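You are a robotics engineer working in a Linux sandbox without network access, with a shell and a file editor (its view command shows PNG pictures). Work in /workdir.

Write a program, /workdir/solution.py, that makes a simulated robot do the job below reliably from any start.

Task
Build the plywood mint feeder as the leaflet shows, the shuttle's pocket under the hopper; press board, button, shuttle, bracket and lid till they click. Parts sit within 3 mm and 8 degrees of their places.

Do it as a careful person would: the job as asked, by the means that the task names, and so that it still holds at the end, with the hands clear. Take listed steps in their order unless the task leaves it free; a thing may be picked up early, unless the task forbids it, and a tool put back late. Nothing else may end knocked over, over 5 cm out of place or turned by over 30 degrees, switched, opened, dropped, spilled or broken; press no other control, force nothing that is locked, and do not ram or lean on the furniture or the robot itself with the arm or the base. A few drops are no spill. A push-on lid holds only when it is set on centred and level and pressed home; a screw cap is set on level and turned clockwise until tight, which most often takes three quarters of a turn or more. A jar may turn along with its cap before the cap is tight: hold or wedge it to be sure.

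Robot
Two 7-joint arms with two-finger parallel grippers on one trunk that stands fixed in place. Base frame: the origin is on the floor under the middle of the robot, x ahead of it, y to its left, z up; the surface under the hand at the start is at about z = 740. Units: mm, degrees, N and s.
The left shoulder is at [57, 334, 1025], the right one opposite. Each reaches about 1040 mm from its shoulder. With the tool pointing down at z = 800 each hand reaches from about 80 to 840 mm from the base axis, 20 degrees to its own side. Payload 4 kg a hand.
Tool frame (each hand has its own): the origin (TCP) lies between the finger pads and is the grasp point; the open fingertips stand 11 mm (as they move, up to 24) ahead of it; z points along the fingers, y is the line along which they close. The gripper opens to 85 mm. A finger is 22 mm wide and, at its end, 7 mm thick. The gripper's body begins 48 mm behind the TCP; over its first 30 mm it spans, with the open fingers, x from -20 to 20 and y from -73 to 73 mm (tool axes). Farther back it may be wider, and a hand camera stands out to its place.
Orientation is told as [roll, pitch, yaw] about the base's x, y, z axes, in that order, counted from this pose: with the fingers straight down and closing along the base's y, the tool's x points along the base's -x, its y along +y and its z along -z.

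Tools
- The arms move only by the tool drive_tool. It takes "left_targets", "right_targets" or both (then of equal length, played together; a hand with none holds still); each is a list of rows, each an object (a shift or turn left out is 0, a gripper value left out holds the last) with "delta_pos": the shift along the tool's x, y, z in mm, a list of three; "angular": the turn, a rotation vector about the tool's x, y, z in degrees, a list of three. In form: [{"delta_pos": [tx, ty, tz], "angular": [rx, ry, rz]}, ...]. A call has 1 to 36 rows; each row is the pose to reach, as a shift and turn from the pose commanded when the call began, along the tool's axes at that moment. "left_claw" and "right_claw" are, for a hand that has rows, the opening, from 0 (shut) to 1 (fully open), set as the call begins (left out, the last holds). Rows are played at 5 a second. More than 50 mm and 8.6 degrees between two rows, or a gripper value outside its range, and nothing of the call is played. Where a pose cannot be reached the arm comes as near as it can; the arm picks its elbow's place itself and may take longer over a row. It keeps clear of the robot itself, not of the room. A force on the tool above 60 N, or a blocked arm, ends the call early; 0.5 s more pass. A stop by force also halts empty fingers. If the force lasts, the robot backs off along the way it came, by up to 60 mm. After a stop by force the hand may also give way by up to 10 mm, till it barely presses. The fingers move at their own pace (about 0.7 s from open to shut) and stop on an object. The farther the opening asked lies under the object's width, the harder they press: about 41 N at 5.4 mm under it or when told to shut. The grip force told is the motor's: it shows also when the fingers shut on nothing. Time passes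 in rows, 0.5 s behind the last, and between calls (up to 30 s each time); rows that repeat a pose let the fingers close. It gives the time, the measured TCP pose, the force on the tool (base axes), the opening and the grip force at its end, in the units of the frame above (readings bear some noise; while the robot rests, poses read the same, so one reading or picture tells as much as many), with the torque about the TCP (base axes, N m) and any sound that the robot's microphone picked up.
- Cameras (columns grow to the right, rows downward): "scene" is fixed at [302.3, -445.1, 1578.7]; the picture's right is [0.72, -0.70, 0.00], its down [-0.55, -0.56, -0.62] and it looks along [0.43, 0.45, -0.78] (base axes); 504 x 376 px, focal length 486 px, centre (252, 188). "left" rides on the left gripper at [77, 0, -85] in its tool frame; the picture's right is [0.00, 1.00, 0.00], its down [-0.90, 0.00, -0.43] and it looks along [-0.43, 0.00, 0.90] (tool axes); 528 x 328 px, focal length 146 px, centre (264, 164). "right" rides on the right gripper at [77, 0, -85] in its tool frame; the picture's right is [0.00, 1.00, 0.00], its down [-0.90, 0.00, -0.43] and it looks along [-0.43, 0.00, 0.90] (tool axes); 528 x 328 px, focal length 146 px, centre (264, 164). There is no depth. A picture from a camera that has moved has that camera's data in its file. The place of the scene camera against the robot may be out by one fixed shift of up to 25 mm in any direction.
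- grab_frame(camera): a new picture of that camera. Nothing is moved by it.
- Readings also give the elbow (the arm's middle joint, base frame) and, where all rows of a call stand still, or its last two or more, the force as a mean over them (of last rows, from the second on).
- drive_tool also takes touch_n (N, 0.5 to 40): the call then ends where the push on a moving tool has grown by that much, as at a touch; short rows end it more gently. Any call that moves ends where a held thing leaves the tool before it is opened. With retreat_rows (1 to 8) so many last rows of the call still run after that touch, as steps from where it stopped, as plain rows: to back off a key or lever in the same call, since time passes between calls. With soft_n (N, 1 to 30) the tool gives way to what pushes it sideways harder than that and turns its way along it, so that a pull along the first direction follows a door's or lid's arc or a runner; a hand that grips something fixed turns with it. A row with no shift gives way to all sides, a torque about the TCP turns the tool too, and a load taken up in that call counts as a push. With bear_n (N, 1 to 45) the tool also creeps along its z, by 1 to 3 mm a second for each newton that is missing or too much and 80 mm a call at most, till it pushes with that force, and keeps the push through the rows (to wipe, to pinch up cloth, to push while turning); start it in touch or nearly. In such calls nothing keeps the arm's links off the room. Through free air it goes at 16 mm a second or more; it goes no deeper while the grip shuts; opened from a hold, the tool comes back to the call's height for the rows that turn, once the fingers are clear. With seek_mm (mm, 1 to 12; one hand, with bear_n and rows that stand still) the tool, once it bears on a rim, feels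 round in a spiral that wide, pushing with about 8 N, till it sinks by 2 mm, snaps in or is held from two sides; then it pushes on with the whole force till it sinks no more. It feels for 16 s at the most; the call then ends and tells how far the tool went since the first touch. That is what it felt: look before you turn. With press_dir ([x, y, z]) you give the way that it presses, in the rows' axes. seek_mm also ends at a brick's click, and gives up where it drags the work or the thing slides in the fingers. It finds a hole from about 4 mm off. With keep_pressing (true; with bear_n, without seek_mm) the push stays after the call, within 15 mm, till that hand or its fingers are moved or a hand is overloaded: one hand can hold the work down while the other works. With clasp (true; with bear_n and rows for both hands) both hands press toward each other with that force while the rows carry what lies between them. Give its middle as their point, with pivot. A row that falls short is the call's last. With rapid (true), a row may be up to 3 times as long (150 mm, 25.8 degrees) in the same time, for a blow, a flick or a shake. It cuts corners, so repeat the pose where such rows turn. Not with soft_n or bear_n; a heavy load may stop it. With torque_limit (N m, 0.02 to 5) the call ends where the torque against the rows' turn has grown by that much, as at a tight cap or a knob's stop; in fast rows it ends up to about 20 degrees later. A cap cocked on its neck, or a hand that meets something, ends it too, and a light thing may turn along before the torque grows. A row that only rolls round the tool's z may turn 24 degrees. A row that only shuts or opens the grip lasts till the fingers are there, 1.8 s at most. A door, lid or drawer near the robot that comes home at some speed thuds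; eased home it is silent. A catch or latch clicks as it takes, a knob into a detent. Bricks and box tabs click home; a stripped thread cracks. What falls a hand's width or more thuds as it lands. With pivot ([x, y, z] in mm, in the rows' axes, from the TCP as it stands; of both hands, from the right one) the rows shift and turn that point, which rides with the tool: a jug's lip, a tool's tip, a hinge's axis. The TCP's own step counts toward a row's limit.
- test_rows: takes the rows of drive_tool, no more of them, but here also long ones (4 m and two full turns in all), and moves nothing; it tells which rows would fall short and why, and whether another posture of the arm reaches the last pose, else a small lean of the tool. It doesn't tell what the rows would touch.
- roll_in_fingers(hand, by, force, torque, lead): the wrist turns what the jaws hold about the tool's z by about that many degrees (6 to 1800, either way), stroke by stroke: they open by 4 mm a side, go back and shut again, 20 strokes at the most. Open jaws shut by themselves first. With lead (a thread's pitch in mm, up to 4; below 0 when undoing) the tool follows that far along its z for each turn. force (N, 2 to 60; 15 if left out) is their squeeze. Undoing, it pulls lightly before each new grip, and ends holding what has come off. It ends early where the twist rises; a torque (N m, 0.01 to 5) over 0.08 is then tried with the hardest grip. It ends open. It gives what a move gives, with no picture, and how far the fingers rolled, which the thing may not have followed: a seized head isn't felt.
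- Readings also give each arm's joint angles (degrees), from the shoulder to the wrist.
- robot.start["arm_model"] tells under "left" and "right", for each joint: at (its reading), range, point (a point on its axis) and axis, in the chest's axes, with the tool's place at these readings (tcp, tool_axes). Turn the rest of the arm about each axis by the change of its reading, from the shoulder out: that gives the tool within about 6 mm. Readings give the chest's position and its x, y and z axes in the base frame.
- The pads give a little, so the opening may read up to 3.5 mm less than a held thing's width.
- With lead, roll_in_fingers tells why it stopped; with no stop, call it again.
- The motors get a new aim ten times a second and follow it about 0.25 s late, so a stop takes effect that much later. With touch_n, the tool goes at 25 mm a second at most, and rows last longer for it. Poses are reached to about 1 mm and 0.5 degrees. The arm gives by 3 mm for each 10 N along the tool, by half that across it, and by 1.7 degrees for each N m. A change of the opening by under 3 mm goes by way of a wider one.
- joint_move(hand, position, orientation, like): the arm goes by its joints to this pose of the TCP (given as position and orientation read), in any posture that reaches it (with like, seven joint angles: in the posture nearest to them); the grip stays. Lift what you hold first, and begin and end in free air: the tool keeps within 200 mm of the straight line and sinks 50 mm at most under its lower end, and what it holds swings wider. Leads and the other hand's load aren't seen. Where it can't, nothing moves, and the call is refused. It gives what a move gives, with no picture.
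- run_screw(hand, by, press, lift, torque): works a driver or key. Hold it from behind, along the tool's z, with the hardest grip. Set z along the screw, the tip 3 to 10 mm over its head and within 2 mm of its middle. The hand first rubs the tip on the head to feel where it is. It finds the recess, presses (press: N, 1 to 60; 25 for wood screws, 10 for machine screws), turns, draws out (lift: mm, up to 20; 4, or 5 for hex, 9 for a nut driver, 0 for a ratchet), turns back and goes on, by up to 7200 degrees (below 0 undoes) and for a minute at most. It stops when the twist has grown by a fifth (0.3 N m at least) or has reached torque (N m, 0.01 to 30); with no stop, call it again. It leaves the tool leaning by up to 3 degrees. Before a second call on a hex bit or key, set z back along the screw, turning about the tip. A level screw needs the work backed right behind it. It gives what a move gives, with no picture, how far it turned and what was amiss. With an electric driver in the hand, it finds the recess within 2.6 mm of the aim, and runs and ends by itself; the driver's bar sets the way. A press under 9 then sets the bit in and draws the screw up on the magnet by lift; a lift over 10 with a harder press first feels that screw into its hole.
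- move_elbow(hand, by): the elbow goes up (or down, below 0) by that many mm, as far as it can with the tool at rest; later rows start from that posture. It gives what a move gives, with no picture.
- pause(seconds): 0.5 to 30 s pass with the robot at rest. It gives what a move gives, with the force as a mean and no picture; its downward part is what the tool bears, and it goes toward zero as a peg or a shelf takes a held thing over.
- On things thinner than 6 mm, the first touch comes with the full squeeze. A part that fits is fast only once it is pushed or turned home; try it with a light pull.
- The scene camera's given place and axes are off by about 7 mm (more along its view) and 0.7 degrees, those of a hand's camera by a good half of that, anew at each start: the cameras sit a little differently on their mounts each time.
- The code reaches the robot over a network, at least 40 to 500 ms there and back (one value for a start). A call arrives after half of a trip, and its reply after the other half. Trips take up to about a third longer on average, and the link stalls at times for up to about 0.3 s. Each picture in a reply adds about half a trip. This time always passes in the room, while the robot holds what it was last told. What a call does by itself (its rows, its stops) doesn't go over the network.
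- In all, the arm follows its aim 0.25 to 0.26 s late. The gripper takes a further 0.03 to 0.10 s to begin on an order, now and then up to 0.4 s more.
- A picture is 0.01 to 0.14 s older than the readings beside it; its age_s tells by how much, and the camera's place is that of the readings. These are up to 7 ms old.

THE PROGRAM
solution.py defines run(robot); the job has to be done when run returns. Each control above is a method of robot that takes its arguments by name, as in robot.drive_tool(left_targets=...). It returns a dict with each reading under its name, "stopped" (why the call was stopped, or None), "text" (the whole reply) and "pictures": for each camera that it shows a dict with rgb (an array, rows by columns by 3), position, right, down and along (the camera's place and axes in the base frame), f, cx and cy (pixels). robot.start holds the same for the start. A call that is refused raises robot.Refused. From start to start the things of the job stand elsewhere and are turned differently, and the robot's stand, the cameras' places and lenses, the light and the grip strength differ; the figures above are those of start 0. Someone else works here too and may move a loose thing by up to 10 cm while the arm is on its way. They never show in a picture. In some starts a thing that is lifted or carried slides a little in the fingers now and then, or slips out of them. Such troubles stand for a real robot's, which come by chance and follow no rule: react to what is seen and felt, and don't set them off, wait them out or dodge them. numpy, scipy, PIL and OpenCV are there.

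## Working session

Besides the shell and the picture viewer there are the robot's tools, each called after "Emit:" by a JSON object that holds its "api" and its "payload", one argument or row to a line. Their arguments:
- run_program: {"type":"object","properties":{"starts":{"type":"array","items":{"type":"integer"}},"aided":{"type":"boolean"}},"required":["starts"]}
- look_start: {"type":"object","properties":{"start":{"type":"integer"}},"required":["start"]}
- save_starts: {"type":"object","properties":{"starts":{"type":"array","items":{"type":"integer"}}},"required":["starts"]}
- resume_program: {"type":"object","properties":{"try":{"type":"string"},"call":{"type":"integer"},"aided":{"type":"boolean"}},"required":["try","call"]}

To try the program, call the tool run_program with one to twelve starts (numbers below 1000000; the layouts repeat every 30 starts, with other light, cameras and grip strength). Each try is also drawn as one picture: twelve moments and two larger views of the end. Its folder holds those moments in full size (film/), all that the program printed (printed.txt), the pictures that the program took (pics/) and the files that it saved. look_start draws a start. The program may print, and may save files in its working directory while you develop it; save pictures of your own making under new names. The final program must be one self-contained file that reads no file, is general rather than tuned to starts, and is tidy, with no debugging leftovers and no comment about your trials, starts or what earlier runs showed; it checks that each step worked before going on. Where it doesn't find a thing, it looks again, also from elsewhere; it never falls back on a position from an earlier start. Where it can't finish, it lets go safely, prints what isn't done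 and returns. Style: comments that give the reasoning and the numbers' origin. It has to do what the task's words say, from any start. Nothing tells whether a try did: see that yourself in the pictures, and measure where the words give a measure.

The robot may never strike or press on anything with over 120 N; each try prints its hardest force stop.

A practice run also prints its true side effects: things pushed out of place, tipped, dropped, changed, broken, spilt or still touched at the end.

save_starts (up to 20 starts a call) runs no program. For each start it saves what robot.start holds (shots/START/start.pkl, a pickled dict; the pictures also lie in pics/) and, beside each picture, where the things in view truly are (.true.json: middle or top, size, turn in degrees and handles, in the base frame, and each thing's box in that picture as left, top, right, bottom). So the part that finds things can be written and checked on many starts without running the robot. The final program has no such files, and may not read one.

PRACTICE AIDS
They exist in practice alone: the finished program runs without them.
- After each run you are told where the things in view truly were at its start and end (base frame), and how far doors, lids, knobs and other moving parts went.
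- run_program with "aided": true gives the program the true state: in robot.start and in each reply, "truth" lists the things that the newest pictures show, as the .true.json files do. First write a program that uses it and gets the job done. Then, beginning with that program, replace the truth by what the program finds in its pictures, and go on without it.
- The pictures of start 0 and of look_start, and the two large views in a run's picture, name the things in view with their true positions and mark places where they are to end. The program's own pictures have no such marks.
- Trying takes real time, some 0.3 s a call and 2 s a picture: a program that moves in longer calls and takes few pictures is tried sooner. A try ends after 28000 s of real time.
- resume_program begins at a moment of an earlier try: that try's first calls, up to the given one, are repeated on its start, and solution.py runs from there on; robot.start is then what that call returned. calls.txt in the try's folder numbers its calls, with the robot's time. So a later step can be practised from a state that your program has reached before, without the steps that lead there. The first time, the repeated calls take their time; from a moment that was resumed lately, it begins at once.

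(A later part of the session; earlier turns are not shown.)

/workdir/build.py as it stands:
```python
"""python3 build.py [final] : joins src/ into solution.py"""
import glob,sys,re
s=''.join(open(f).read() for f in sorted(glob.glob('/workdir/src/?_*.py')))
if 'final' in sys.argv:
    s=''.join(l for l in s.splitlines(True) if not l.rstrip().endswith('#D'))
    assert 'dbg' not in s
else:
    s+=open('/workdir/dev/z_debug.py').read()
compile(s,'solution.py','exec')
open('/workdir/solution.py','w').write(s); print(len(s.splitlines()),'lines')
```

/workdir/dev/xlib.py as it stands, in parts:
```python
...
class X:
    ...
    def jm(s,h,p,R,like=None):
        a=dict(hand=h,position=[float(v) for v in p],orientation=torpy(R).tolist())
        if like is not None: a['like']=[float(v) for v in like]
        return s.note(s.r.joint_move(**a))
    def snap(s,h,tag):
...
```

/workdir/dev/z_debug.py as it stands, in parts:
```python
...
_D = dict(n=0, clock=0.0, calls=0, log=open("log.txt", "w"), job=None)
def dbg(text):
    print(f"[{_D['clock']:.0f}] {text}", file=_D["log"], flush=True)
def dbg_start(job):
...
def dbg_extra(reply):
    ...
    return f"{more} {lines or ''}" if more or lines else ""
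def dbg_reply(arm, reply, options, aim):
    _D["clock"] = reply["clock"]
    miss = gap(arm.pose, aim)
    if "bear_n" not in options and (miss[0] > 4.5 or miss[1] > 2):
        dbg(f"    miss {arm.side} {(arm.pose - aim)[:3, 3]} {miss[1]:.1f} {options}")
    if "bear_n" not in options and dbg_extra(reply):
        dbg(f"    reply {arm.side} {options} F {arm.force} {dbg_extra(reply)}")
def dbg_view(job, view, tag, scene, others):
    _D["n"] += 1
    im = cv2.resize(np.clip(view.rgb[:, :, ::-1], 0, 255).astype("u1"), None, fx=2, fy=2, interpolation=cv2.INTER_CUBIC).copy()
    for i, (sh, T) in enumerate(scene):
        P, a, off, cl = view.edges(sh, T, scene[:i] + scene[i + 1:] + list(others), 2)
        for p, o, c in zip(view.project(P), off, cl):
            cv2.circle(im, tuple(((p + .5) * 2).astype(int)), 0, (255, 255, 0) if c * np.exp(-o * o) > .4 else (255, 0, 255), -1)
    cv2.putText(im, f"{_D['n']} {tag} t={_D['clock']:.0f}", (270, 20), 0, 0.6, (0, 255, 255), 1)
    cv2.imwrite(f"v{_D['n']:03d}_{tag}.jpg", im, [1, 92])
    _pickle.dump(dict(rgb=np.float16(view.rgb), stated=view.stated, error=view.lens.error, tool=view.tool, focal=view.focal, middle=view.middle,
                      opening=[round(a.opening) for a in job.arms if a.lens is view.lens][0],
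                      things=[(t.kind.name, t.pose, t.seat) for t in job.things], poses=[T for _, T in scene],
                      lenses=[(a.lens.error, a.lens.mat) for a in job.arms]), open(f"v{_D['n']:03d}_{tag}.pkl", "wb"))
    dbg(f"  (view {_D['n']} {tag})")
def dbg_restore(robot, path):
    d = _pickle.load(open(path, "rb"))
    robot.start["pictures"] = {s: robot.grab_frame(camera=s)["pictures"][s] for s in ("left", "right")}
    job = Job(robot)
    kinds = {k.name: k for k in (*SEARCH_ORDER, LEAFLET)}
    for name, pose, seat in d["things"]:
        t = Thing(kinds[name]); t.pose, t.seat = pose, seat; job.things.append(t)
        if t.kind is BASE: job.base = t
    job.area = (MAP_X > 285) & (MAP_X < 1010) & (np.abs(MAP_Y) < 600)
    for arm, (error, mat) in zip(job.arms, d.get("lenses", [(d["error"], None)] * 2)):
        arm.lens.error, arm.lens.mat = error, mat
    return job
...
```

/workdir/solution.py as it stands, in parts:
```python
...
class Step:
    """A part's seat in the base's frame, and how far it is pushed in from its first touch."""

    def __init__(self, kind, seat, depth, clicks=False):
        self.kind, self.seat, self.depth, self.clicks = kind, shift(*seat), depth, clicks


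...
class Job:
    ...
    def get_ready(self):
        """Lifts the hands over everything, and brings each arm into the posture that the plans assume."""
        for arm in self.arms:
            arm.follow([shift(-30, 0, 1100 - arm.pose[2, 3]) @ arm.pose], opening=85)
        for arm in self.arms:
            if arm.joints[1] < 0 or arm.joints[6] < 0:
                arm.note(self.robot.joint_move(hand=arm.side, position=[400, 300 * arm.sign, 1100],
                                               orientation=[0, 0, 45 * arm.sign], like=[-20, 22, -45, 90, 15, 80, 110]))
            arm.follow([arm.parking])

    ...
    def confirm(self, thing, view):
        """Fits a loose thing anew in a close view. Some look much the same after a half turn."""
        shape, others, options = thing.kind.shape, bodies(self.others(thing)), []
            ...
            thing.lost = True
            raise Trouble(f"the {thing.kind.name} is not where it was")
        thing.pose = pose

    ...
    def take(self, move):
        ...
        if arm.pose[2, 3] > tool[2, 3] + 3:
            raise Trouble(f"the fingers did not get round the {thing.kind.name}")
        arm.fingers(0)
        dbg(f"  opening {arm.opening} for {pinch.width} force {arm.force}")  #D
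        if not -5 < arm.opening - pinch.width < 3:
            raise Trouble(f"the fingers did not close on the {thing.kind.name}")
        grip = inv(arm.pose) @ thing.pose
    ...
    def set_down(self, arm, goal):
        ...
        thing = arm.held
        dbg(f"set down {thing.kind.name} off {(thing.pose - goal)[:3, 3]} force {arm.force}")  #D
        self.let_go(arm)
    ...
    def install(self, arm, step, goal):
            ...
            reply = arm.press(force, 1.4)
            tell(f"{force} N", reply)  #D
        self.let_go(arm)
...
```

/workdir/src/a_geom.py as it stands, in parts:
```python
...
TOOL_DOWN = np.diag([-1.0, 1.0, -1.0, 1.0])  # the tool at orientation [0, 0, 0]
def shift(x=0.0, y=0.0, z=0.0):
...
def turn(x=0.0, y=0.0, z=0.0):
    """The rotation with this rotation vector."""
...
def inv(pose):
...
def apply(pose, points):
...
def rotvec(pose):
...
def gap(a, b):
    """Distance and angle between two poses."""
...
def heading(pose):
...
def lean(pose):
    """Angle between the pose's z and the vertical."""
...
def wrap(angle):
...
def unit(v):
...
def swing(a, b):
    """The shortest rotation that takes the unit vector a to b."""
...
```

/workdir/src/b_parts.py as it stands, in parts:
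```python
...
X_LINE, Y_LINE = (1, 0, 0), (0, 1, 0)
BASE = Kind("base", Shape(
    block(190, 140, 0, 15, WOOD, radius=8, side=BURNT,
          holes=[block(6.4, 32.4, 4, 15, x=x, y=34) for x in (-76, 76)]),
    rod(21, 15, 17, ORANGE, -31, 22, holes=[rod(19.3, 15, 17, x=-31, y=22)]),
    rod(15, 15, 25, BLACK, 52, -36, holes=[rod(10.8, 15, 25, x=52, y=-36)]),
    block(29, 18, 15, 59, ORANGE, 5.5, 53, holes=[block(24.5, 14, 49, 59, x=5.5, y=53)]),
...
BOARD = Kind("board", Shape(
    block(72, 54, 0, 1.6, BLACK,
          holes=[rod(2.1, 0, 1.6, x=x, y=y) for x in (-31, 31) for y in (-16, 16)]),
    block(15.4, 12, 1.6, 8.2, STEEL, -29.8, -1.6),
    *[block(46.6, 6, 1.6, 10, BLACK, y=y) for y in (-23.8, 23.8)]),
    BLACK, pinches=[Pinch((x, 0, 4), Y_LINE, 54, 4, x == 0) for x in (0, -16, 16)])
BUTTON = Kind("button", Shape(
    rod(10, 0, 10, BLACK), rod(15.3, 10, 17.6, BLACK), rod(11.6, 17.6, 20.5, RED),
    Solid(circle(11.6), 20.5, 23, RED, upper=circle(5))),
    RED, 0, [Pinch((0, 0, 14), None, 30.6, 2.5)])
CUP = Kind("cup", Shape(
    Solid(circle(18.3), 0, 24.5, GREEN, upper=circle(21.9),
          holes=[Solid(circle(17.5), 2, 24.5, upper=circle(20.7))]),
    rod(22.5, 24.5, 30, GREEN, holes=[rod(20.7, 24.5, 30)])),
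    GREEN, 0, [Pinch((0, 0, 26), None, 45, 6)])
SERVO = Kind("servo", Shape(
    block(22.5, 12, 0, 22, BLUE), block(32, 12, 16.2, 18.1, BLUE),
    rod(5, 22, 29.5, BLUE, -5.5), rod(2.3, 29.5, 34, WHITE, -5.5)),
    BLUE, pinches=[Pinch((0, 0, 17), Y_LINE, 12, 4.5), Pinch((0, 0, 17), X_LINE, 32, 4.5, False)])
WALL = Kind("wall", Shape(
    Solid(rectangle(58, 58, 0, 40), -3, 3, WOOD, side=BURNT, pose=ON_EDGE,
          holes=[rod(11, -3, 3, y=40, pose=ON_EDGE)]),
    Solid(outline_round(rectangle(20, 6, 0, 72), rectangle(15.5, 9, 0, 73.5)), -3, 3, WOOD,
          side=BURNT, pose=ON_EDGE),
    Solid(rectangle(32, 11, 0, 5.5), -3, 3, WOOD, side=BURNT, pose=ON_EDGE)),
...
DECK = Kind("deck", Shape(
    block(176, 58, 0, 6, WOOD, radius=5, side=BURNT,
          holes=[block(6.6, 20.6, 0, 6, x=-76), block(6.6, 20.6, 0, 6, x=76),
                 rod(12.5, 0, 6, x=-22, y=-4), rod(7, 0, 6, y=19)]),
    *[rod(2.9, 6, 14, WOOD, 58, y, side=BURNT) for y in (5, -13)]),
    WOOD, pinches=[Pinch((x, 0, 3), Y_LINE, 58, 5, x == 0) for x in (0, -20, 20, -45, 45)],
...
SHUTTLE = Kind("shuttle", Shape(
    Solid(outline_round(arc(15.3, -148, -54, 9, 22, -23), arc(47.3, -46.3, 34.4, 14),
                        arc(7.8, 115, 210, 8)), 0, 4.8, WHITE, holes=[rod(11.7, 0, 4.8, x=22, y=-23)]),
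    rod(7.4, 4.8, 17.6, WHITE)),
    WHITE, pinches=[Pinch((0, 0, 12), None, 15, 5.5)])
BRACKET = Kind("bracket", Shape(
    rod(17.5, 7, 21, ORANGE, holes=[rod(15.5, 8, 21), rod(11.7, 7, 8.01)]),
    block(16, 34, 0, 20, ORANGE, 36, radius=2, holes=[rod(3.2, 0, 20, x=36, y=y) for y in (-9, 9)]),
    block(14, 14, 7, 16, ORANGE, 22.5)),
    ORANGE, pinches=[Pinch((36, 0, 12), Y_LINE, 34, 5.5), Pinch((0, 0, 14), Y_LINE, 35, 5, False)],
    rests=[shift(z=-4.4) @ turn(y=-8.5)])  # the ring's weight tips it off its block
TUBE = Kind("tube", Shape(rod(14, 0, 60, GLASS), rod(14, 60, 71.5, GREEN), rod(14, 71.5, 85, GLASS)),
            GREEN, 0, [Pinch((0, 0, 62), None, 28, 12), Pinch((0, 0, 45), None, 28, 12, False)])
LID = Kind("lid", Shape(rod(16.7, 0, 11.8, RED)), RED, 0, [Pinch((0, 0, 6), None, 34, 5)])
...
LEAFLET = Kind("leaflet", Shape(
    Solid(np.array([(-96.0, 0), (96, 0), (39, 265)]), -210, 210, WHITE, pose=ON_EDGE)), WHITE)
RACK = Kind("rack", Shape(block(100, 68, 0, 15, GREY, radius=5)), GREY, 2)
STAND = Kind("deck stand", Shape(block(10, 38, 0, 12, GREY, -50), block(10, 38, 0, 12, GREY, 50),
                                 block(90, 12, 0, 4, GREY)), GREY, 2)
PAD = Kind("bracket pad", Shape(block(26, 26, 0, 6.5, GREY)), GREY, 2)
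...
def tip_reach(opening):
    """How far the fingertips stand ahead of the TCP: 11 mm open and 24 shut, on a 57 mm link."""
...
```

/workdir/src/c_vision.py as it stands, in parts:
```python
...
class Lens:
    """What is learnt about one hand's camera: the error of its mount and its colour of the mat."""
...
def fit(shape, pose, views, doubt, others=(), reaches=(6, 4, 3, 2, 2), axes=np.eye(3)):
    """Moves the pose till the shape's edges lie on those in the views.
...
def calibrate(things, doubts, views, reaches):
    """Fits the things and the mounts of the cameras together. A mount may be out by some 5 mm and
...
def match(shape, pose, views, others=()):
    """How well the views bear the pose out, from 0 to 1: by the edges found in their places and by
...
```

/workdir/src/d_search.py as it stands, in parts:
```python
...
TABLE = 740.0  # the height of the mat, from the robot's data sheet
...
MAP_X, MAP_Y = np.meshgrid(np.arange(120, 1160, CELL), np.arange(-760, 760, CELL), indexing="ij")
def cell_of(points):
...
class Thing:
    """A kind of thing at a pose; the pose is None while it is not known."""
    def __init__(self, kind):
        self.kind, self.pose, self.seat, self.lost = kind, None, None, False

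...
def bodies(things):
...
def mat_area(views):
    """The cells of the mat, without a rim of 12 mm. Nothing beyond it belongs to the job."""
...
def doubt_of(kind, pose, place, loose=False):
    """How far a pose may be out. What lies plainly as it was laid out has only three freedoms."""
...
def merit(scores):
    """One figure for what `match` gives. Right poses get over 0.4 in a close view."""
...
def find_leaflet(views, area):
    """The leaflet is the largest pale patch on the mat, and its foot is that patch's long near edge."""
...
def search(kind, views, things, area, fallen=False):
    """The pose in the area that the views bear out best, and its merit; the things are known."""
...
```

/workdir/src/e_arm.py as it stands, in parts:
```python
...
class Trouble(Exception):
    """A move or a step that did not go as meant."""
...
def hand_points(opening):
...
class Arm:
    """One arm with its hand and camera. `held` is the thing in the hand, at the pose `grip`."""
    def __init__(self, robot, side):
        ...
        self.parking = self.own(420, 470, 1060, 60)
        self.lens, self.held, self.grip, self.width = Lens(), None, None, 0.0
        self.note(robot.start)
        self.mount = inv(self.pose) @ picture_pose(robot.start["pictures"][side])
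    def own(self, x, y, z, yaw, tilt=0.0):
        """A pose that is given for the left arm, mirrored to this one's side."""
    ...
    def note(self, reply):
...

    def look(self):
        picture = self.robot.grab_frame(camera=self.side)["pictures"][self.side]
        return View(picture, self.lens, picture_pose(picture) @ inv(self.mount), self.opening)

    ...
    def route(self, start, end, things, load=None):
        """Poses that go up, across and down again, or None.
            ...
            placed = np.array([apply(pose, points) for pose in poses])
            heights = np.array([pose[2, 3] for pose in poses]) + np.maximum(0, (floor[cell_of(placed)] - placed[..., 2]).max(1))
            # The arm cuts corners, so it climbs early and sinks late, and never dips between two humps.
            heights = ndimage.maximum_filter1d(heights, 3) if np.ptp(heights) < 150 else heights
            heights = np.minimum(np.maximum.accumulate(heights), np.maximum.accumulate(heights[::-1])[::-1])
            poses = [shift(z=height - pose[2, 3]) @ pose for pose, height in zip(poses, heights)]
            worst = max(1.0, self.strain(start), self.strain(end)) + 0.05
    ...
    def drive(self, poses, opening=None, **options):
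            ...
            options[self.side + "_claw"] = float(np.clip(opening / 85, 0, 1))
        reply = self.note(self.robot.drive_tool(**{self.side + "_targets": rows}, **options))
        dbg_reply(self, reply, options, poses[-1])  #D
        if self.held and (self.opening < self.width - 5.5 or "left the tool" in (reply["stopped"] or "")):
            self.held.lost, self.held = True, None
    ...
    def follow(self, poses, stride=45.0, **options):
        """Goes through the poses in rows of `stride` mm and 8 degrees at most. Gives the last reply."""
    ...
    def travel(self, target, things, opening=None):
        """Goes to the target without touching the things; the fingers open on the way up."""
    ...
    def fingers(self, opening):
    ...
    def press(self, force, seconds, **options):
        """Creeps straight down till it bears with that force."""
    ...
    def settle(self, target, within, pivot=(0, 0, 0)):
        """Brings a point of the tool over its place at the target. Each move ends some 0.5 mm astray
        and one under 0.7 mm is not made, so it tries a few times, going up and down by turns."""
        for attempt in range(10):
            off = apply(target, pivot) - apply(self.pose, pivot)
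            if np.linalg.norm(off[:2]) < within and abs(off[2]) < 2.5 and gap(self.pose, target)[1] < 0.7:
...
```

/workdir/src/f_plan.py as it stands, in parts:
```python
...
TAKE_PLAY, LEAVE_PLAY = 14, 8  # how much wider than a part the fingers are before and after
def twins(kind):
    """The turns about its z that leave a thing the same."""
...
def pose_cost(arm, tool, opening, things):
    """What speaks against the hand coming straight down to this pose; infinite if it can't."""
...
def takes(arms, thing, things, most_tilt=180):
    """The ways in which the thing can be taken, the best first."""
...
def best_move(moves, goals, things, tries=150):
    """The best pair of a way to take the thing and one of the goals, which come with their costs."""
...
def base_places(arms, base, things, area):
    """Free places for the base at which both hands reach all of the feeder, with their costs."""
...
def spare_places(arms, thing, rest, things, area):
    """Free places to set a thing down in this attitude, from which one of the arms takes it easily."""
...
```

Emit:
{"api": "resume_program", "payload": {
  "try": "011_start10",
  "call": 246,
  "aided": true
}}

```text
start 10: the program ran to its end; ended at 573 s after 37 calls; force stops 0; side effects: none; picture: runs/014_start10/film.png
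truly, at the start (base frame, mm): feeder base middle [759.0, -35.0, 769.0], turned 89.0 degrees; micro servo middle [623.0, 95.0, 757.0], turned 173.0 degrees; catch cup middle [747.0, 310.0, 755.0], turned 137.0 degrees; feeder wall middle [700.0, 245.0, 783.0], turned -90.0 degrees; feeder wall middle [700.0, 190.0, 783.0], turned -90.0 degrees; feeder deck middle [684.0, -345.0, 759.0], turned 99.0 degrees; hopper tube middle [526.0, -210.0, 782.0], turned -81.0 degrees; feeder controller board middle [603.0, -131.0, 745.0], turned -130.0 degrees; feed button middle [511.0, -149.0, 751.0], turned 112.0 degrees; mint shuttle middle [593.0, -305.0, 749.0], turned 6.0 degrees; hopper bracket middle [731.0, -185.0, 748.0], turned -77.0 degrees; hopper lid middle [655.0, 148.0, 746.0], turned -10.0 degrees
truly, at the end (base frame, mm): feeder base middle [500.0, 19.0, 769.0], turned 120.0 degrees; catch cup middle [498.0, -19.0, 770.0], turned 107.0 degrees; feeder wall middle [510.0, -63.0, 783.0], turned -60.0 degrees; feeder wall middle [433.0, 68.0, 783.0], turned -60.0 degrees; feeder deck middle [472.0, 2.0, 820.0], turned 120.0 degrees; hopper tube middle [465.0, 24.0, 870.0], turned -50.0 degrees; feeder controller board middle [551.0, 4.0, 764.0], turned 121.0 degrees; feed button middle [505.0, 82.0, 768.0], turned 126.0 degrees; mint shuttle middle [449.0, 12.0, 829.0], turned 121.0 degrees; hopper bracket middle [458.0, 35.0, 829.0], turned 121.0 degrees; hopper lid middle [465.0, 23.0, 910.0], turned -25.0 degrees
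poke 0.9176878950306718 150 10
3 [-0.2  0.2  0.9] [-0.9  0.1  2.7] {'heard': 'snap'} 
6 [-0.2  0.5  0.8] [-0.6 -0.2  5.8] 
up 
up 
1 [-0.6  0.1  4.7] [0.2 0.8 0.8] {'heard': 'pop'} 
1 [ 0.  -0.2  0.1] [ 0.8 -0.5  2.1] 
1 [-0.2  0.1 -1.2] [-1.9  1.9  8.7] {'heard': 'snap, snap'} 
open {'heard': 'pop'} 
up 
    {'name': 'hopper tube', 'centre': [466.0, 23.0, 869.0], 'yaw': -50.0, 'tilt': 1, 'foot_top_z': [826.0, 912.0]}
    {'name': 'hopper bracket', 'centre': [458.0, 35.0, 829.0], 'yaw': 121.0, 'tilt': 1, 'foot_top_z': [818.0, 840.0]}
    {'name': 'hopper lid', 'centre': [466.0, 22.0, 909.0], 'yaw': -25.0, 'tilt': 1, 'foot_top_z': [902.0, 916.0]}
poke 0.7750206966757557 105 10
1 [-0.6 -0.7  2.8] [-0.1 -0.2  0.1] 
1 [-0.5 -0.5  0.7] [-1.1 -0.3  1.5] {'heard': 'snap'} 
2 [-0.6 -0.3  0.7] [-0.2  0.1  2.6] 
3 [-0.4 -0.5  0.7] [-0.3  0.   3.5] 
6 [-0.1 -0.9  0.4] [-0.1 -0.2  4.7] 
up 
up 
    {'name': 'hopper tube', 'centre': [465.0, 24.0, 870.0], 'yaw': -50.0, 'tilt': 0, 'foot_top_z': [828.0, 913.0]}
    {'name': 'hopper bracket', 'centre': [458.0, 35.0, 829.0], 'yaw': 121.0, 'tilt': 0, 'foot_top_z': [819.0, 840.0]}
    {'name': 'hopper lid', 'centre': [465.0, 23.0, 910.0], 'yaw': -25.0, 'tilt': 0, 'foot_top_z': [904.0, 916.0]}
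```

```bash
cd /workdir && python3 - <<'EOF'
s=open('src/e_arm.py').read()
s=s.replace('''        self.lens, self.held, self.grip, self.width = Lens(), None, None, 0.0
''','''        self.lens, self.clicks = Lens(), 0
        self.held, self.grip, self.pinch, self.first_seen = None, None, None, None
''')
s=s.replace('''    def look(self):
        picture = self.robot.grab_frame(camera=self.side)["pictures"][self.side]
''','''    def call(self, control, **arguments):
        """Also keeps count of the joints that are heard to snap home, less those that pop out."""
        try:
            reply = getattr(self.robot, control)(**arguments)
        except self.robot.Refused as refusal:
            raise Trouble(str(refusal)) from refusal
        heard = reply.get("heard") or ""
        self.clicks += heard.count("snap") - heard.count("pop")
        dbg_call(control, reply)  #D
        return reply

    def look(self):
        picture = self.call("grab_frame", camera=self.side)["pictures"][self.side]
''')
s=s.replace('''reply = self.note(self.robot.drive_tool(**{self.side + "_targets": rows}, **options))''','''reply = self.note(self.call("drive_tool", **{self.side + "_targets": rows}, **options))''')
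s=s.replace("self.opening < self.width - 5.5","self.opening < self.pinch.width - 4.5")
s=s.replace('''            heights = np.array([pose[2, 3] for pose in poses]) + np.maximum(0, (floor[cell_of(placed)] - placed[..., 2]).max(1))
''','''            heights = np.array([pose[2, 3] for pose in poses])
            heights += np.maximum(0, (floor[cell_of(placed)] - placed[..., 2]).max(1))
            if load is None:  # what it is on its way to may have been moved into its path
                heights = np.maximum(heights, min(end[2, 3], TABLE + 180))
''')
s=s.replace("for attempt in range(10):\n            off","for _ in range(7):\n            off")
open('src/e_arm.py','w').write(s)

s=open('dev/z_debug.py').read()
s=s.replace('''def dbg_reply(arm, reply, options, aim):
    _D["clock"] = reply["clock"]
''','''def dbg_call(control, reply):
    _D["calls"] += 1
    _D["clock"] = reply.get("clock", _D["clock"])
    if control != "drive_tool" and reply.get("heard"): dbg(f"    {control} heard {reply['heard']}")
    if reply.get("truth"): _D["truth"] = reply["truth"]
def dbg_reply(arm, reply, options, aim):
''')
s=s.replace('''print(f"[{_D['clock']:.0f}] {text}"''','''print(f"[{_D['clock']:.0f}/{_D['calls']}] {text}"''')
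s=s.replace("(miss[0] > 4.5 or","(miss[0] > 7.5 or")
s=s.replace("things=[(t.kind.name, t.pose, t.seat) for t in job.things],","things=[(t.kind.name, t.pose, t.seat) for t in job.things], truth=_D.get('truth'),")
s+='''def dbg_grip(job, arm, view, tag):
    shape, others = arm.held.kind.shape, bodies(job.others(arm.held))
    before, out = view.tool @ arm.grip, ""
    for doubt in ((4, 0.5, 0, 0.5, 5, 2), (4, 0.5, 4, 0.5, 5, 2)):
        p = fit(shape, before, [view], doubt, others, (8, 6, 4, 3, 2, 2), view.tool[:3, :3])
        out += f" | {merit(match(shape, p, [view], others)):.2f} {(apply(p, shape.centre) - apply(before, shape.centre)) @ view.tool[:3, :3]} {rotvec(p @ inv(before)) @ view.tool[:3, :3]}"
    dbg(f"  grip {tag} {arm.held.kind.name} o {arm.opening} {merit(match(shape, before, [view], others)):.2f}{out}")
    dbg_view(job, view, tag, [(shape, before)], others)
'''
open('dev/z_debug.py','w').write(s)

s=open('src/f_plan.py').read()
s+='''

def prod_pose(arms, point, things):
    """An arm and a pose at which its shut fingertips are on that point, or None."""
    options = []
    for arm, yaw, tilt in itertools.product(arms, range(0, 360, 15), (0, 10, 20)):
        tool = shift(*point) @ turn(z=yaw) @ turn(y=tilt) @ TOOL_DOWN @ shift(z=-tip_reach(0))
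        options.append((pose_cost(arm, shift(z=10) @ tool, 0, things) + gap(arm.pose, tool)[0] / 1000, arm, tool))
    cost, arm, tool = min(options, key=lambda option: option[0])
    return (arm, tool) if cost < np.inf else None
'''
open('src/f_plan.py','w').write(s)
EOF
cat > src/g_job.py <<'EOF'


# ---------------------------------------------------------------------------
# The job
# ---------------------------------------------------------------------------

class Step:
    """A part's seat in the base's frame, and how far it is pushed in from its first touch.

    A part that has to click comes with the point of it at which it can be pressed home. `host` is
    the part whose play it has to follow.
    """

    def __init__(self, kind, seat, depth, click_point=None, host=None):
        self.kind, self.seat, self.depth = kind, shift(*seat), depth
        self.click_point, self.host, self.part = click_point, host, None


def leaflet_steps():
    bracket = Step(BRACKET, (22, 30, 79), 8, (38, 0, 20))
    return [Step(BOARD, (-38, -36, 19), 4, (0, 0, 4)), Step(BUTTON, (52, -36, 15), 10, (0, 0, 23)),
            Step(CUP, (-31, 22, 15), 2), Step(SERVO, (5.5, 53, 49), 10),
            Step(WALL, (-76, 34, 4), 11), Step(WALL, (76, 34, 4), 11), Step(DECK, (0, 34, 73), 10),
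            Step(SHUTTLE, (0, 53, 79.6), 4, (-2, 2, 17.6)), bracket,
            Step(TUBE, (22, 30, 87.5), 13, host=bracket), Step(LID, (22, 30, 163.5), 9, (0, 0, 11.8), bracket)]


# Where the hands look from (x, y, z, yaw, tilt): over the leaflet's top, then lower for the detail.
HIGH_STATIONS = ((450, 120, 1080, 0, 0), (540, 150, 1060, 5, 30), (500, 380, 1080, 60, 0), (600, 330, 1060, 45, 25))
LOW_STATIONS = ((600, 350, 920, 90), (610, 200, 920, 135), (450, 330, 920, 180), (450, 80, 920, 90))
SEARCH_ORDER = (BASE, DECK, WALL, WALL, RACK, BOARD, STAND, CUP, TUBE, SHUTTLE, BRACKET, BUTTON, LID, SERVO, PAD)
FOUND = 0.3  # wrong poses get a merit of 0.27 at most


def top_of(thing):
    return apply(thing.pose, thing.kind.shape.corners)[:, 2].max()


def over(thing, tool, opening):
    """The tool's pose, lifted till the fingers are 22 mm over the thing."""
    return shift(z=top_of(thing) + 22 - apply(tool, hand_points(round(opening)))[:, 2].min()) @ tool


class Job:
    def __init__(self, robot):
        self.arms = [Arm(robot, "left"), Arm(robot, "right")]
        self.kit = [Thing(kind) for kind in (LEAFLET, *SEARCH_ORDER)]
        self.leaflet, self.base = self.kit[:2]
        self.steps, self.area = leaflet_steps(), None

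    @property
    def things(self):
        """Those whose places are known."""
        return [thing for thing in self.kit if not thing.lost and not (thing.seat is not None and self.base.lost)]

    def others(self, thing):
        return [other for other in self.things if other is not thing]

    def go(self, arm, target, opening=None):
        for other in self.arms:
            if other is not arm and gap(other.pose, other.parking)[0] > 30:
                other.travel(other.parking, self.things)
        arm.travel(target, self.things, opening)

    def put(self, thing, pose):
        """Notes where a thing is. The base takes along what is built on it."""
        thing.pose, thing.lost = pose, False
        for part in self.kit if thing is self.base else ():
            if part.seat is not None:
                part.pose = pose @ part.seat

    # --- Finding things ---

    def get_ready(self):
        """Lifts the hands over everything, and brings each arm into the posture that the plans assume."""
        for arm in self.arms:
            arm.follow([shift(-30, 0, 1100 - arm.pose[2, 3]) @ arm.pose], opening=85)
        for arm in self.arms:
            if arm.joints[1] < 0 or arm.joints[6] < 0:
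                arm.note(arm.call("joint_move", hand=arm.side, position=[400, 300 * arm.sign, 1100],
                                  orientation=[0, 0, 45 * arm.sign], like=[-20, 22, -45, 90, 15, 80, 110]))
            arm.follow([arm.parking])

    def look_from(self, stations):
        """A view from each (arm, pose) that there is a way to."""
        views = []
        for arm, pose in stations:
            if not any(each.held for each in self.arms if each is not arm) \
                    and arm.route(arm.pose, pose, self.things):
                self.go(arm, pose, None if arm.held else 85)
                views.append(arm.look())
        return views

    def survey(self):
        """Looks over the whole mat, learns how the cameras sit and finds the kit."""
        views = []
        for stations, arms in ((HIGH_STATIONS, self.arms), (LOW_STATIONS, self.arms[::-1])):
            views += self.look_from([(arm, arm.own(*station)) for arm in arms for station in stations])
            self.area = mat_area(views)
            pose = find_leaflet(views, self.area)
            if pose is not None:
                self.put(self.leaflet, pose)
        for thing in self.kit[1:]:
            pose, worth = search(thing.kind, views, self.things, self.area)
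            dbg(f"found {thing.kind.name} {worth:.2f}")  #D
            # Until the base has shown the cameras' errors, nothing fits well.
            if worth > (FOUND if thing.kind.pinches and thing is not self.base else FOUND / 2):
                self.put(thing, pose)
                if thing is self.base:
                    calibrate([thing], [(4, 4, 0, 0, 0, 2)], views, (8, 6, 5, 4, 3, 3, 2, 2))
        sharp = [thing for thing in self.things if thing.kind not in (LEAFLET, TUBE, STAND, PAD)]
        calibrate(sharp, [doubt_of(thing.kind, thing.pose, 3) for thing in sharp], views, (3, 2, 2))

    def stations_round(self, point):
        """Three poses from which the nearer hand sees that place, high enough for any lost part."""
        arm = next((arm for arm in self.arms if arm.held), self.arms[int(point[1] < 0)])
        way = (point - arm.shoulder) * (1, 1, 0)
        place = arm.shoulder + unit(way) * np.clip(np.linalg.norm(way), 380, 610)
        height = max([TABLE + 110] + [top_of(thing) for thing in self.kit if thing.seat is not None]) + 55
        return [(arm, shift(*place[:2], height) @ turn(z=math.degrees(math.atan2(way[1], way[0])) + 180 + side)
                 @ TOOL_DOWN) for side in (-115, 0, 115)]

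    def near(self, point, radius):
        return self.area & (np.hypot(MAP_X - point[0], MAP_Y - point[1]) < radius)

    def find_again(self, thing):
        """Looks for a lost thing: round its last place, then over the whole mat."""
        wide = [(arm, shift(z=30) @ arm.own(*station)) for arm in self.arms for station in LOW_STATIONS + HIGH_STATIONS[1::2]]
        rounds = [(wide, self.area)]
        if thing.pose is not None:
            rounds.insert(0, (self.stations_round(thing.middle), self.near(thing.middle, 200)))
        views = []
        for stations, area in rounds:
            views += self.look_from(stations)
            pose, worth = search(thing.kind, views, self.things, area)
            if worth < 0.55 and thing is not self.base:
                pose, worth = max((pose, worth), search(thing.kind, views, self.things, area, True), key=lambda pair: pair[1])
            dbg(f"find again {thing.kind.name} {worth:.2f} {None if pose is None else (pose[:3, 3], round(heading(pose)), round(lean(pose)))}")  #D
            for view in views[-3:]:  #D
                dbg_view(self, view, "again", [] if pose is None else [(thing.kind.shape, pose)], bodies(self.things))  #D
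            if worth > FOUND:
                return self.put(thing, pose)
        raise Trouble(f"the {thing.kind.name} was not found")

    def confirm(self, thing, view):
        """Fits a loose thing anew in a close view; gives how far it is from where it was thought to be.

        Some things look much the same after a half turn, and any may have been moved by 10 cm.
        """
        shape, others, options = thing.kind.shape, bodies(self.others(thing)), []
        for angle in (0, 180) if thing.kind in (BOARD, SERVO, DECK) else (0,):
            pose = thing.pose @ shift(*shape.centre) @ turn(z=angle) @ shift(*-shape.centre)
            pose = fit(shape, pose, [view], doubt_of(thing.kind, pose, 3) * (1, 1, 0.1, 0.5, 0.5, 1), others)
            options.append((pose, merit(match(shape, pose, [view], others))))
        pose, worth = max(options, key=lambda option: option[1])
        moved = worth < 0.55 and search(thing.kind, [view], self.others(thing), self.near(thing.middle, 130))[1] > worth + 0.12
        dbg(f"confirm {thing.kind.name} {[round(float(o[1]), 2) for o in options]} moved {np.round(gap(pose, thing.pose), 1)} {moved}")  #D
        dbg_view(self, view, "confirm", [(shape, pose)], others)  #D
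        if moved or worth < FOUND:
            thing.lost = True
            raise Trouble(f"the {thing.kind.name} is not where it was")
        off = gap(pose, thing.pose)
        self.put(thing, pose)
        return off

    # --- Handling ---

    def take(self, move):
        arm, thing, pinch = move.arm, move.thing, move.grasp.pinch
        opening = pinch.width + TAKE_PLAY
        self.go(arm, over(thing, move.grasp.tool(thing.pose), opening), opening)
        if self.confirm(thing, arm.look())[1] > 90:
            raise Trouble(f"the {thing.kind.name} lies the other way round")
        tool = move.grasp.tool(thing.pose)
        arm.settle(shift(z=-16) @ over(thing, tool, opening), 1.2)
        arm.follow([tool], 4, touch_n=8)
        if gap(arm.pose, tool)[0] > 1.5 and abs(arm.force[2]) < 3:
            arm.follow([tool], 4, touch_n=8)
        dbg(f"take {thing.kind.name} {arm.side} tilt {move.grasp.tilt} good {pinch.good} off {(inv(tool) @ arm.pose)[:3, 3]} j {arm.joints}")  #D
        thing.lost = True  # unless all goes well, the fingers may have pushed it
        if arm.pose[2, 3] > tool[2, 3] + 3:
            raise Trouble(f"the fingers did not get round the {thing.kind.name}")
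        arm.fingers(0)
        if not -3.5 < arm.opening - pinch.width < 3:
            dbg(f"  opening {arm.opening} for {pinch.width}")  #D
            arm.fingers(opening)
            raise Trouble(f"the fingers did not close on the {thing.kind.name}")
        # The pads bring the part to their middle, and turn flat sides square to them.
        grip = inv(arm.pose) @ thing.pose
        middle, line = apply(grip, pinch.middle), grip[:3, :3] @ move.grasp.frame[:3, 1]
        square = np.eye(4) if pinch.line is None else swing(line, np.array(Y_LINE))
        arm.grip = shift(middle[0], 0, middle[2]) @ square @ shift(*-middle) @ grip
        arm.held, arm.pinch, thing.lost = thing, pinch, False
        dbg_grip(self, arm, arm.look(), "taken")  #D

    def let_go(self, arm):
        thing, arm.held = arm.held, None
        arm.fingers(arm.pinch.width + LEAVE_PLAY)
        arm.follow([over(thing, arm.pose, arm.opening)], 12)

    def set_down(self, arm, goal):
        thing = arm.held
        self.go(arm, shift(z=16) @ goal @ inv(arm.grip))
        arm.follow([shift(z=7) @ goal @ inv(arm.grip)], 5, touch_n=5)
        arm.press(4, 2.4)
        dbg(f"set down {thing.kind.name} off {(thing.pose - goal)[:3, 3]} force {arm.force}")  #D
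        self.let_go(arm)
        self.put(thing, shift(*(thing.pose - goal)[:2, 3]) @ goal)
        self.confirm(thing, arm.look())

    def move_aside(self, thing, moves):
        """Plans to set a thing down where it is easily taken: upright, or else nearer to upright."""
        kind = thing.kind
        rests = [kind.rests[kind is BRACKET]] + sorted((rest for rest in kind.falls if 30 < lean(rest) < lean(thing.pose) - 30), key=lean)
        for rest in rests:
            goals = spare_places(self.arms, thing, rest, self.things, self.area)
            if lean(rest) > 30:
                goals = [(cost, goal @ twin) for cost, goal in goals[:36] for twin in twins(kind)]
            for first in range(0, len(moves), 12):
                move = best_move(moves[first:first + 12], goals, self.things)
                if move:
                    return move
        return None

    def fetch_base(self):
        places = base_places(self.arms, self.base, self.things, self.area)
        if places and not any(pose is self.base.pose for _, pose in places):
            move = best_move(takes(self.arms, self.base, self.things), places[:200], self.things)
            if move:
                self.take(move)
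                self.set_down(move.arm, move.goal)

    # --- Building ---

    def missing_clicks(self, more=0):
        return more + sum(step.click_point is not None and step.part is not None for step in self.steps) \
            - sum(arm.clicks for arm in self.arms)

    def track_base(self, view):
        others = bodies(self.others(self.base))
        pose = fit(BASE.shape, self.base.pose, [view], (3, 3, 0, 0, 0, 2), others)
        worth = merit(match(BASE.shape, pose, [view], others))
        dbg(f"  base {worth:.2f} shift {(pose - self.base.pose)[:2, 3]} turn {wrap(heading(pose) - heading(self.base.pose)):.2f}")  #D
        if worth < FOUND:
            self.base.lost = True
            raise Trouble("the base is not where it was")
        self.put(self.base, pose)

    def install(self, arm, step, goal):
        thing, seat = arm.held, inv(self.base.pose) @ goal
        if step.host:
            play = step.host.part.seat @ inv(step.host.seat)
            seat = shift(*(apply(play, seat[:3, 3]) - seat[:3, 3])[:2]) @ seat

        def height():
            return thing.pose[2, 3] - TABLE - seat[2, 3]

        def above(rise):
            return shift(z=step.depth + rise) @ self.base.pose @ seat @ inv(arm.grip)

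        def tell(what, reply=None):  #D
            dbg(f"  {what}: {(inv(self.base.pose @ seat) @ thing.pose)[:3, 3]} {rotvec(inv(self.base.pose @ seat) @ thing.pose)} F {arm.force} o {arm.opening} {dbg_extra(reply)}")  #D

        home = min(2.0, step.depth / 2 + 0.5)
        for attempt in range(3):
            self.go(arm, above(16))
            view = arm.look()
            self.track_base(view)
            dbg_grip(self, arm, view, "hover")  #D
            arm.settle(above(3.5), 0.5, arm.grip[:3, 3])
            tell("settled")  #D
            reply = arm.press(5, 3)
            tell("5 N", reply)  #D
            if height() > home:
                reply = arm.press(9, 0.6, seek_mm=3 + 2 * attempt)
                tell("seek", reply)  #D
            for force in (10, 18) if step.click_point else ():
                if self.missing_clicks(1) > 0 and height() < step.depth:
                    reply = arm.press(force, 1.2)
                    tell(f"{force} N", reply)  #D
            if height() < home or step.click_point and self.missing_clicks(1) <= 0:
                break
        else:
            raise Trouble(f"the {thing.kind.name} did not go into its place")
        self.let_go(arm)
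        view = arm.look()
        thing.seat = seat
        self.track_base(view)
        others = bodies(self.others(thing))
        pose = fit(thing.kind.shape, thing.pose, [view], (2, 2, 0, 0, 0, 2 * bool(thing.kind.folds)), others)
        dbg(f"  seated {thing.kind.name} {merit(match(thing.kind.shape, pose, [view], others)):.2f} {(inv(thing.pose) @ pose)[:3, 3]} {rotvec(inv(thing.pose) @ pose)}")  #D
        dbg_view(self, view, "seated", [(thing.kind.shape, pose)], others)  #D
        thing.seat, thing.pose, step.part = inv(self.base.pose) @ pose, pose, thing

    def press_home(self):
        """Presses on the clicking parts, the likeliest first, till as many have snapped as are built in.

        A push on the tube or the lid levers the bracket off its pegs, so that comes first and last.
        """
        steps = {step.kind: step for step in self.steps if step.part}
        for kind in (BRACKET, SHUTTLE, LID, BOARD, BUTTON, BRACKET):
            if kind in steps and self.missing_clicks() > 0:
                prod = prod_pose(self.arms, apply(steps[kind].part.pose, steps[kind].click_point), self.things)
                if prod:
                    arm, tool = prod
                    self.go(arm, shift(z=18) @ tool, 0)
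                    arm.settle(shift(z=8) @ tool, 1.2)
                    for force in (4, 10):
                        if self.missing_clicks() > 0:
                            reply = arm.press(force, 2)
                            dbg(f"prod {kind.name} {force} N {(arm.pose - tool)[:3, 3]} {arm.force} {dbg_extra(reply)}")  #D
                    arm.follow([shift(z=25) @ arm.pose], 12)
        self.arms[0].clicks += self.missing_clicks()

    def build(self, step):
        """One try at a step: the part goes into its place, or first to where it can be taken upright."""
        parts = [thing for thing in self.things if thing.kind is step.kind and thing.seat is None]
        goals = [(0, self.base.pose @ step.seat @ twin) for twin in twins(step.kind)]
        moves = sorted((move for part in parts for move in takes(self.arms, part, self.things)), key=lambda move: move.cost)
        # A wall would hardly stand on the mat, so it goes in however the hand has to lean.
        direct = best_move([move for move in moves if abs(move.grasp.tilt) <= 15 or step.kind is WALL], goals, self.things)
        move = direct or self.move_aside(parts[0], [move for move in moves if move.thing is parts[0]])
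        if move is None:
            raise Trouble(f"there is no way to take the {step.kind.name}")
        self.take(move)
        if direct:
            self.install(move.arm, step, move.goal)
        else:
            self.set_down(move.arm, move.goal)

    def recover(self):
        """Clears the hands after trouble, and finds what is lost."""
        for arm in self.arms:
            if arm.held:
                thing = arm.held
                rest = thing.kind.rests[thing.kind is BRACKET]
                for _, goal in spare_places(self.arms, thing, rest, self.things, self.area):
                    tool = goal @ inv(arm.grip)
                    if pose_cost(arm, tool, arm.opening + LEAVE_PLAY, self.others(thing)) < 4:
                        self.set_down(arm, goal)
                        break
            elif arm.pose[2, 3] < TABLE + 160:
                arm.follow([shift(z=min(70, TABLE + 170 - arm.pose[2, 3])) @ arm.pose], 15)
        for thing in self.kit:
            if thing.lost and thing.kind.pinches:
                self.find_again(thing)

    def persist(self, done, action):
        troubled = False
        for _ in range(8):
            try:
                if troubled or any(thing.lost and thing.kind.pinches for thing in self.kit):
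                    self.recover()
                troubled = False
                action()
                if done():
                    return
            except Trouble as trouble:
                print(f"Trying again: {trouble}.")
                dbg(f"TROUBLE {trouble}")  #D
                troubled = True
        raise Trouble("too many tries have failed")


def run(robot):
    job = Job(robot)
    dbg_start(job)  #D
    try:
        job.get_ready()
        job.survey()
        job.persist(lambda: True, job.fetch_base)
        for step in job.steps:
            job.persist(lambda: step.part, lambda: job.build(step))
            job.persist(lambda: True, job.press_home)
    except Trouble as trouble:
        print(f"Giving up: {trouble}.")
    for arm in job.arms:
        arm.travel(arm.parking, job.things)
EOF
sed -i 's/self.kind, self.pose, self.seat, self.lost = kind, None, None, False/self.kind, self.pose, self.seat, self.lost = kind, None, None, True/' src/d_search.py
sed -i 's/t = Thing(kinds\[name\]); t.pose, t.seat = pose, seat; job.things.append(t)/t = next(t for t in job.kit if t.kind.name == name and t.lost); t.pose, t.seat, t.lost = pose, seat, False/' dev/z_debug.py
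python3 build.py
```

```text
1707 lines
```

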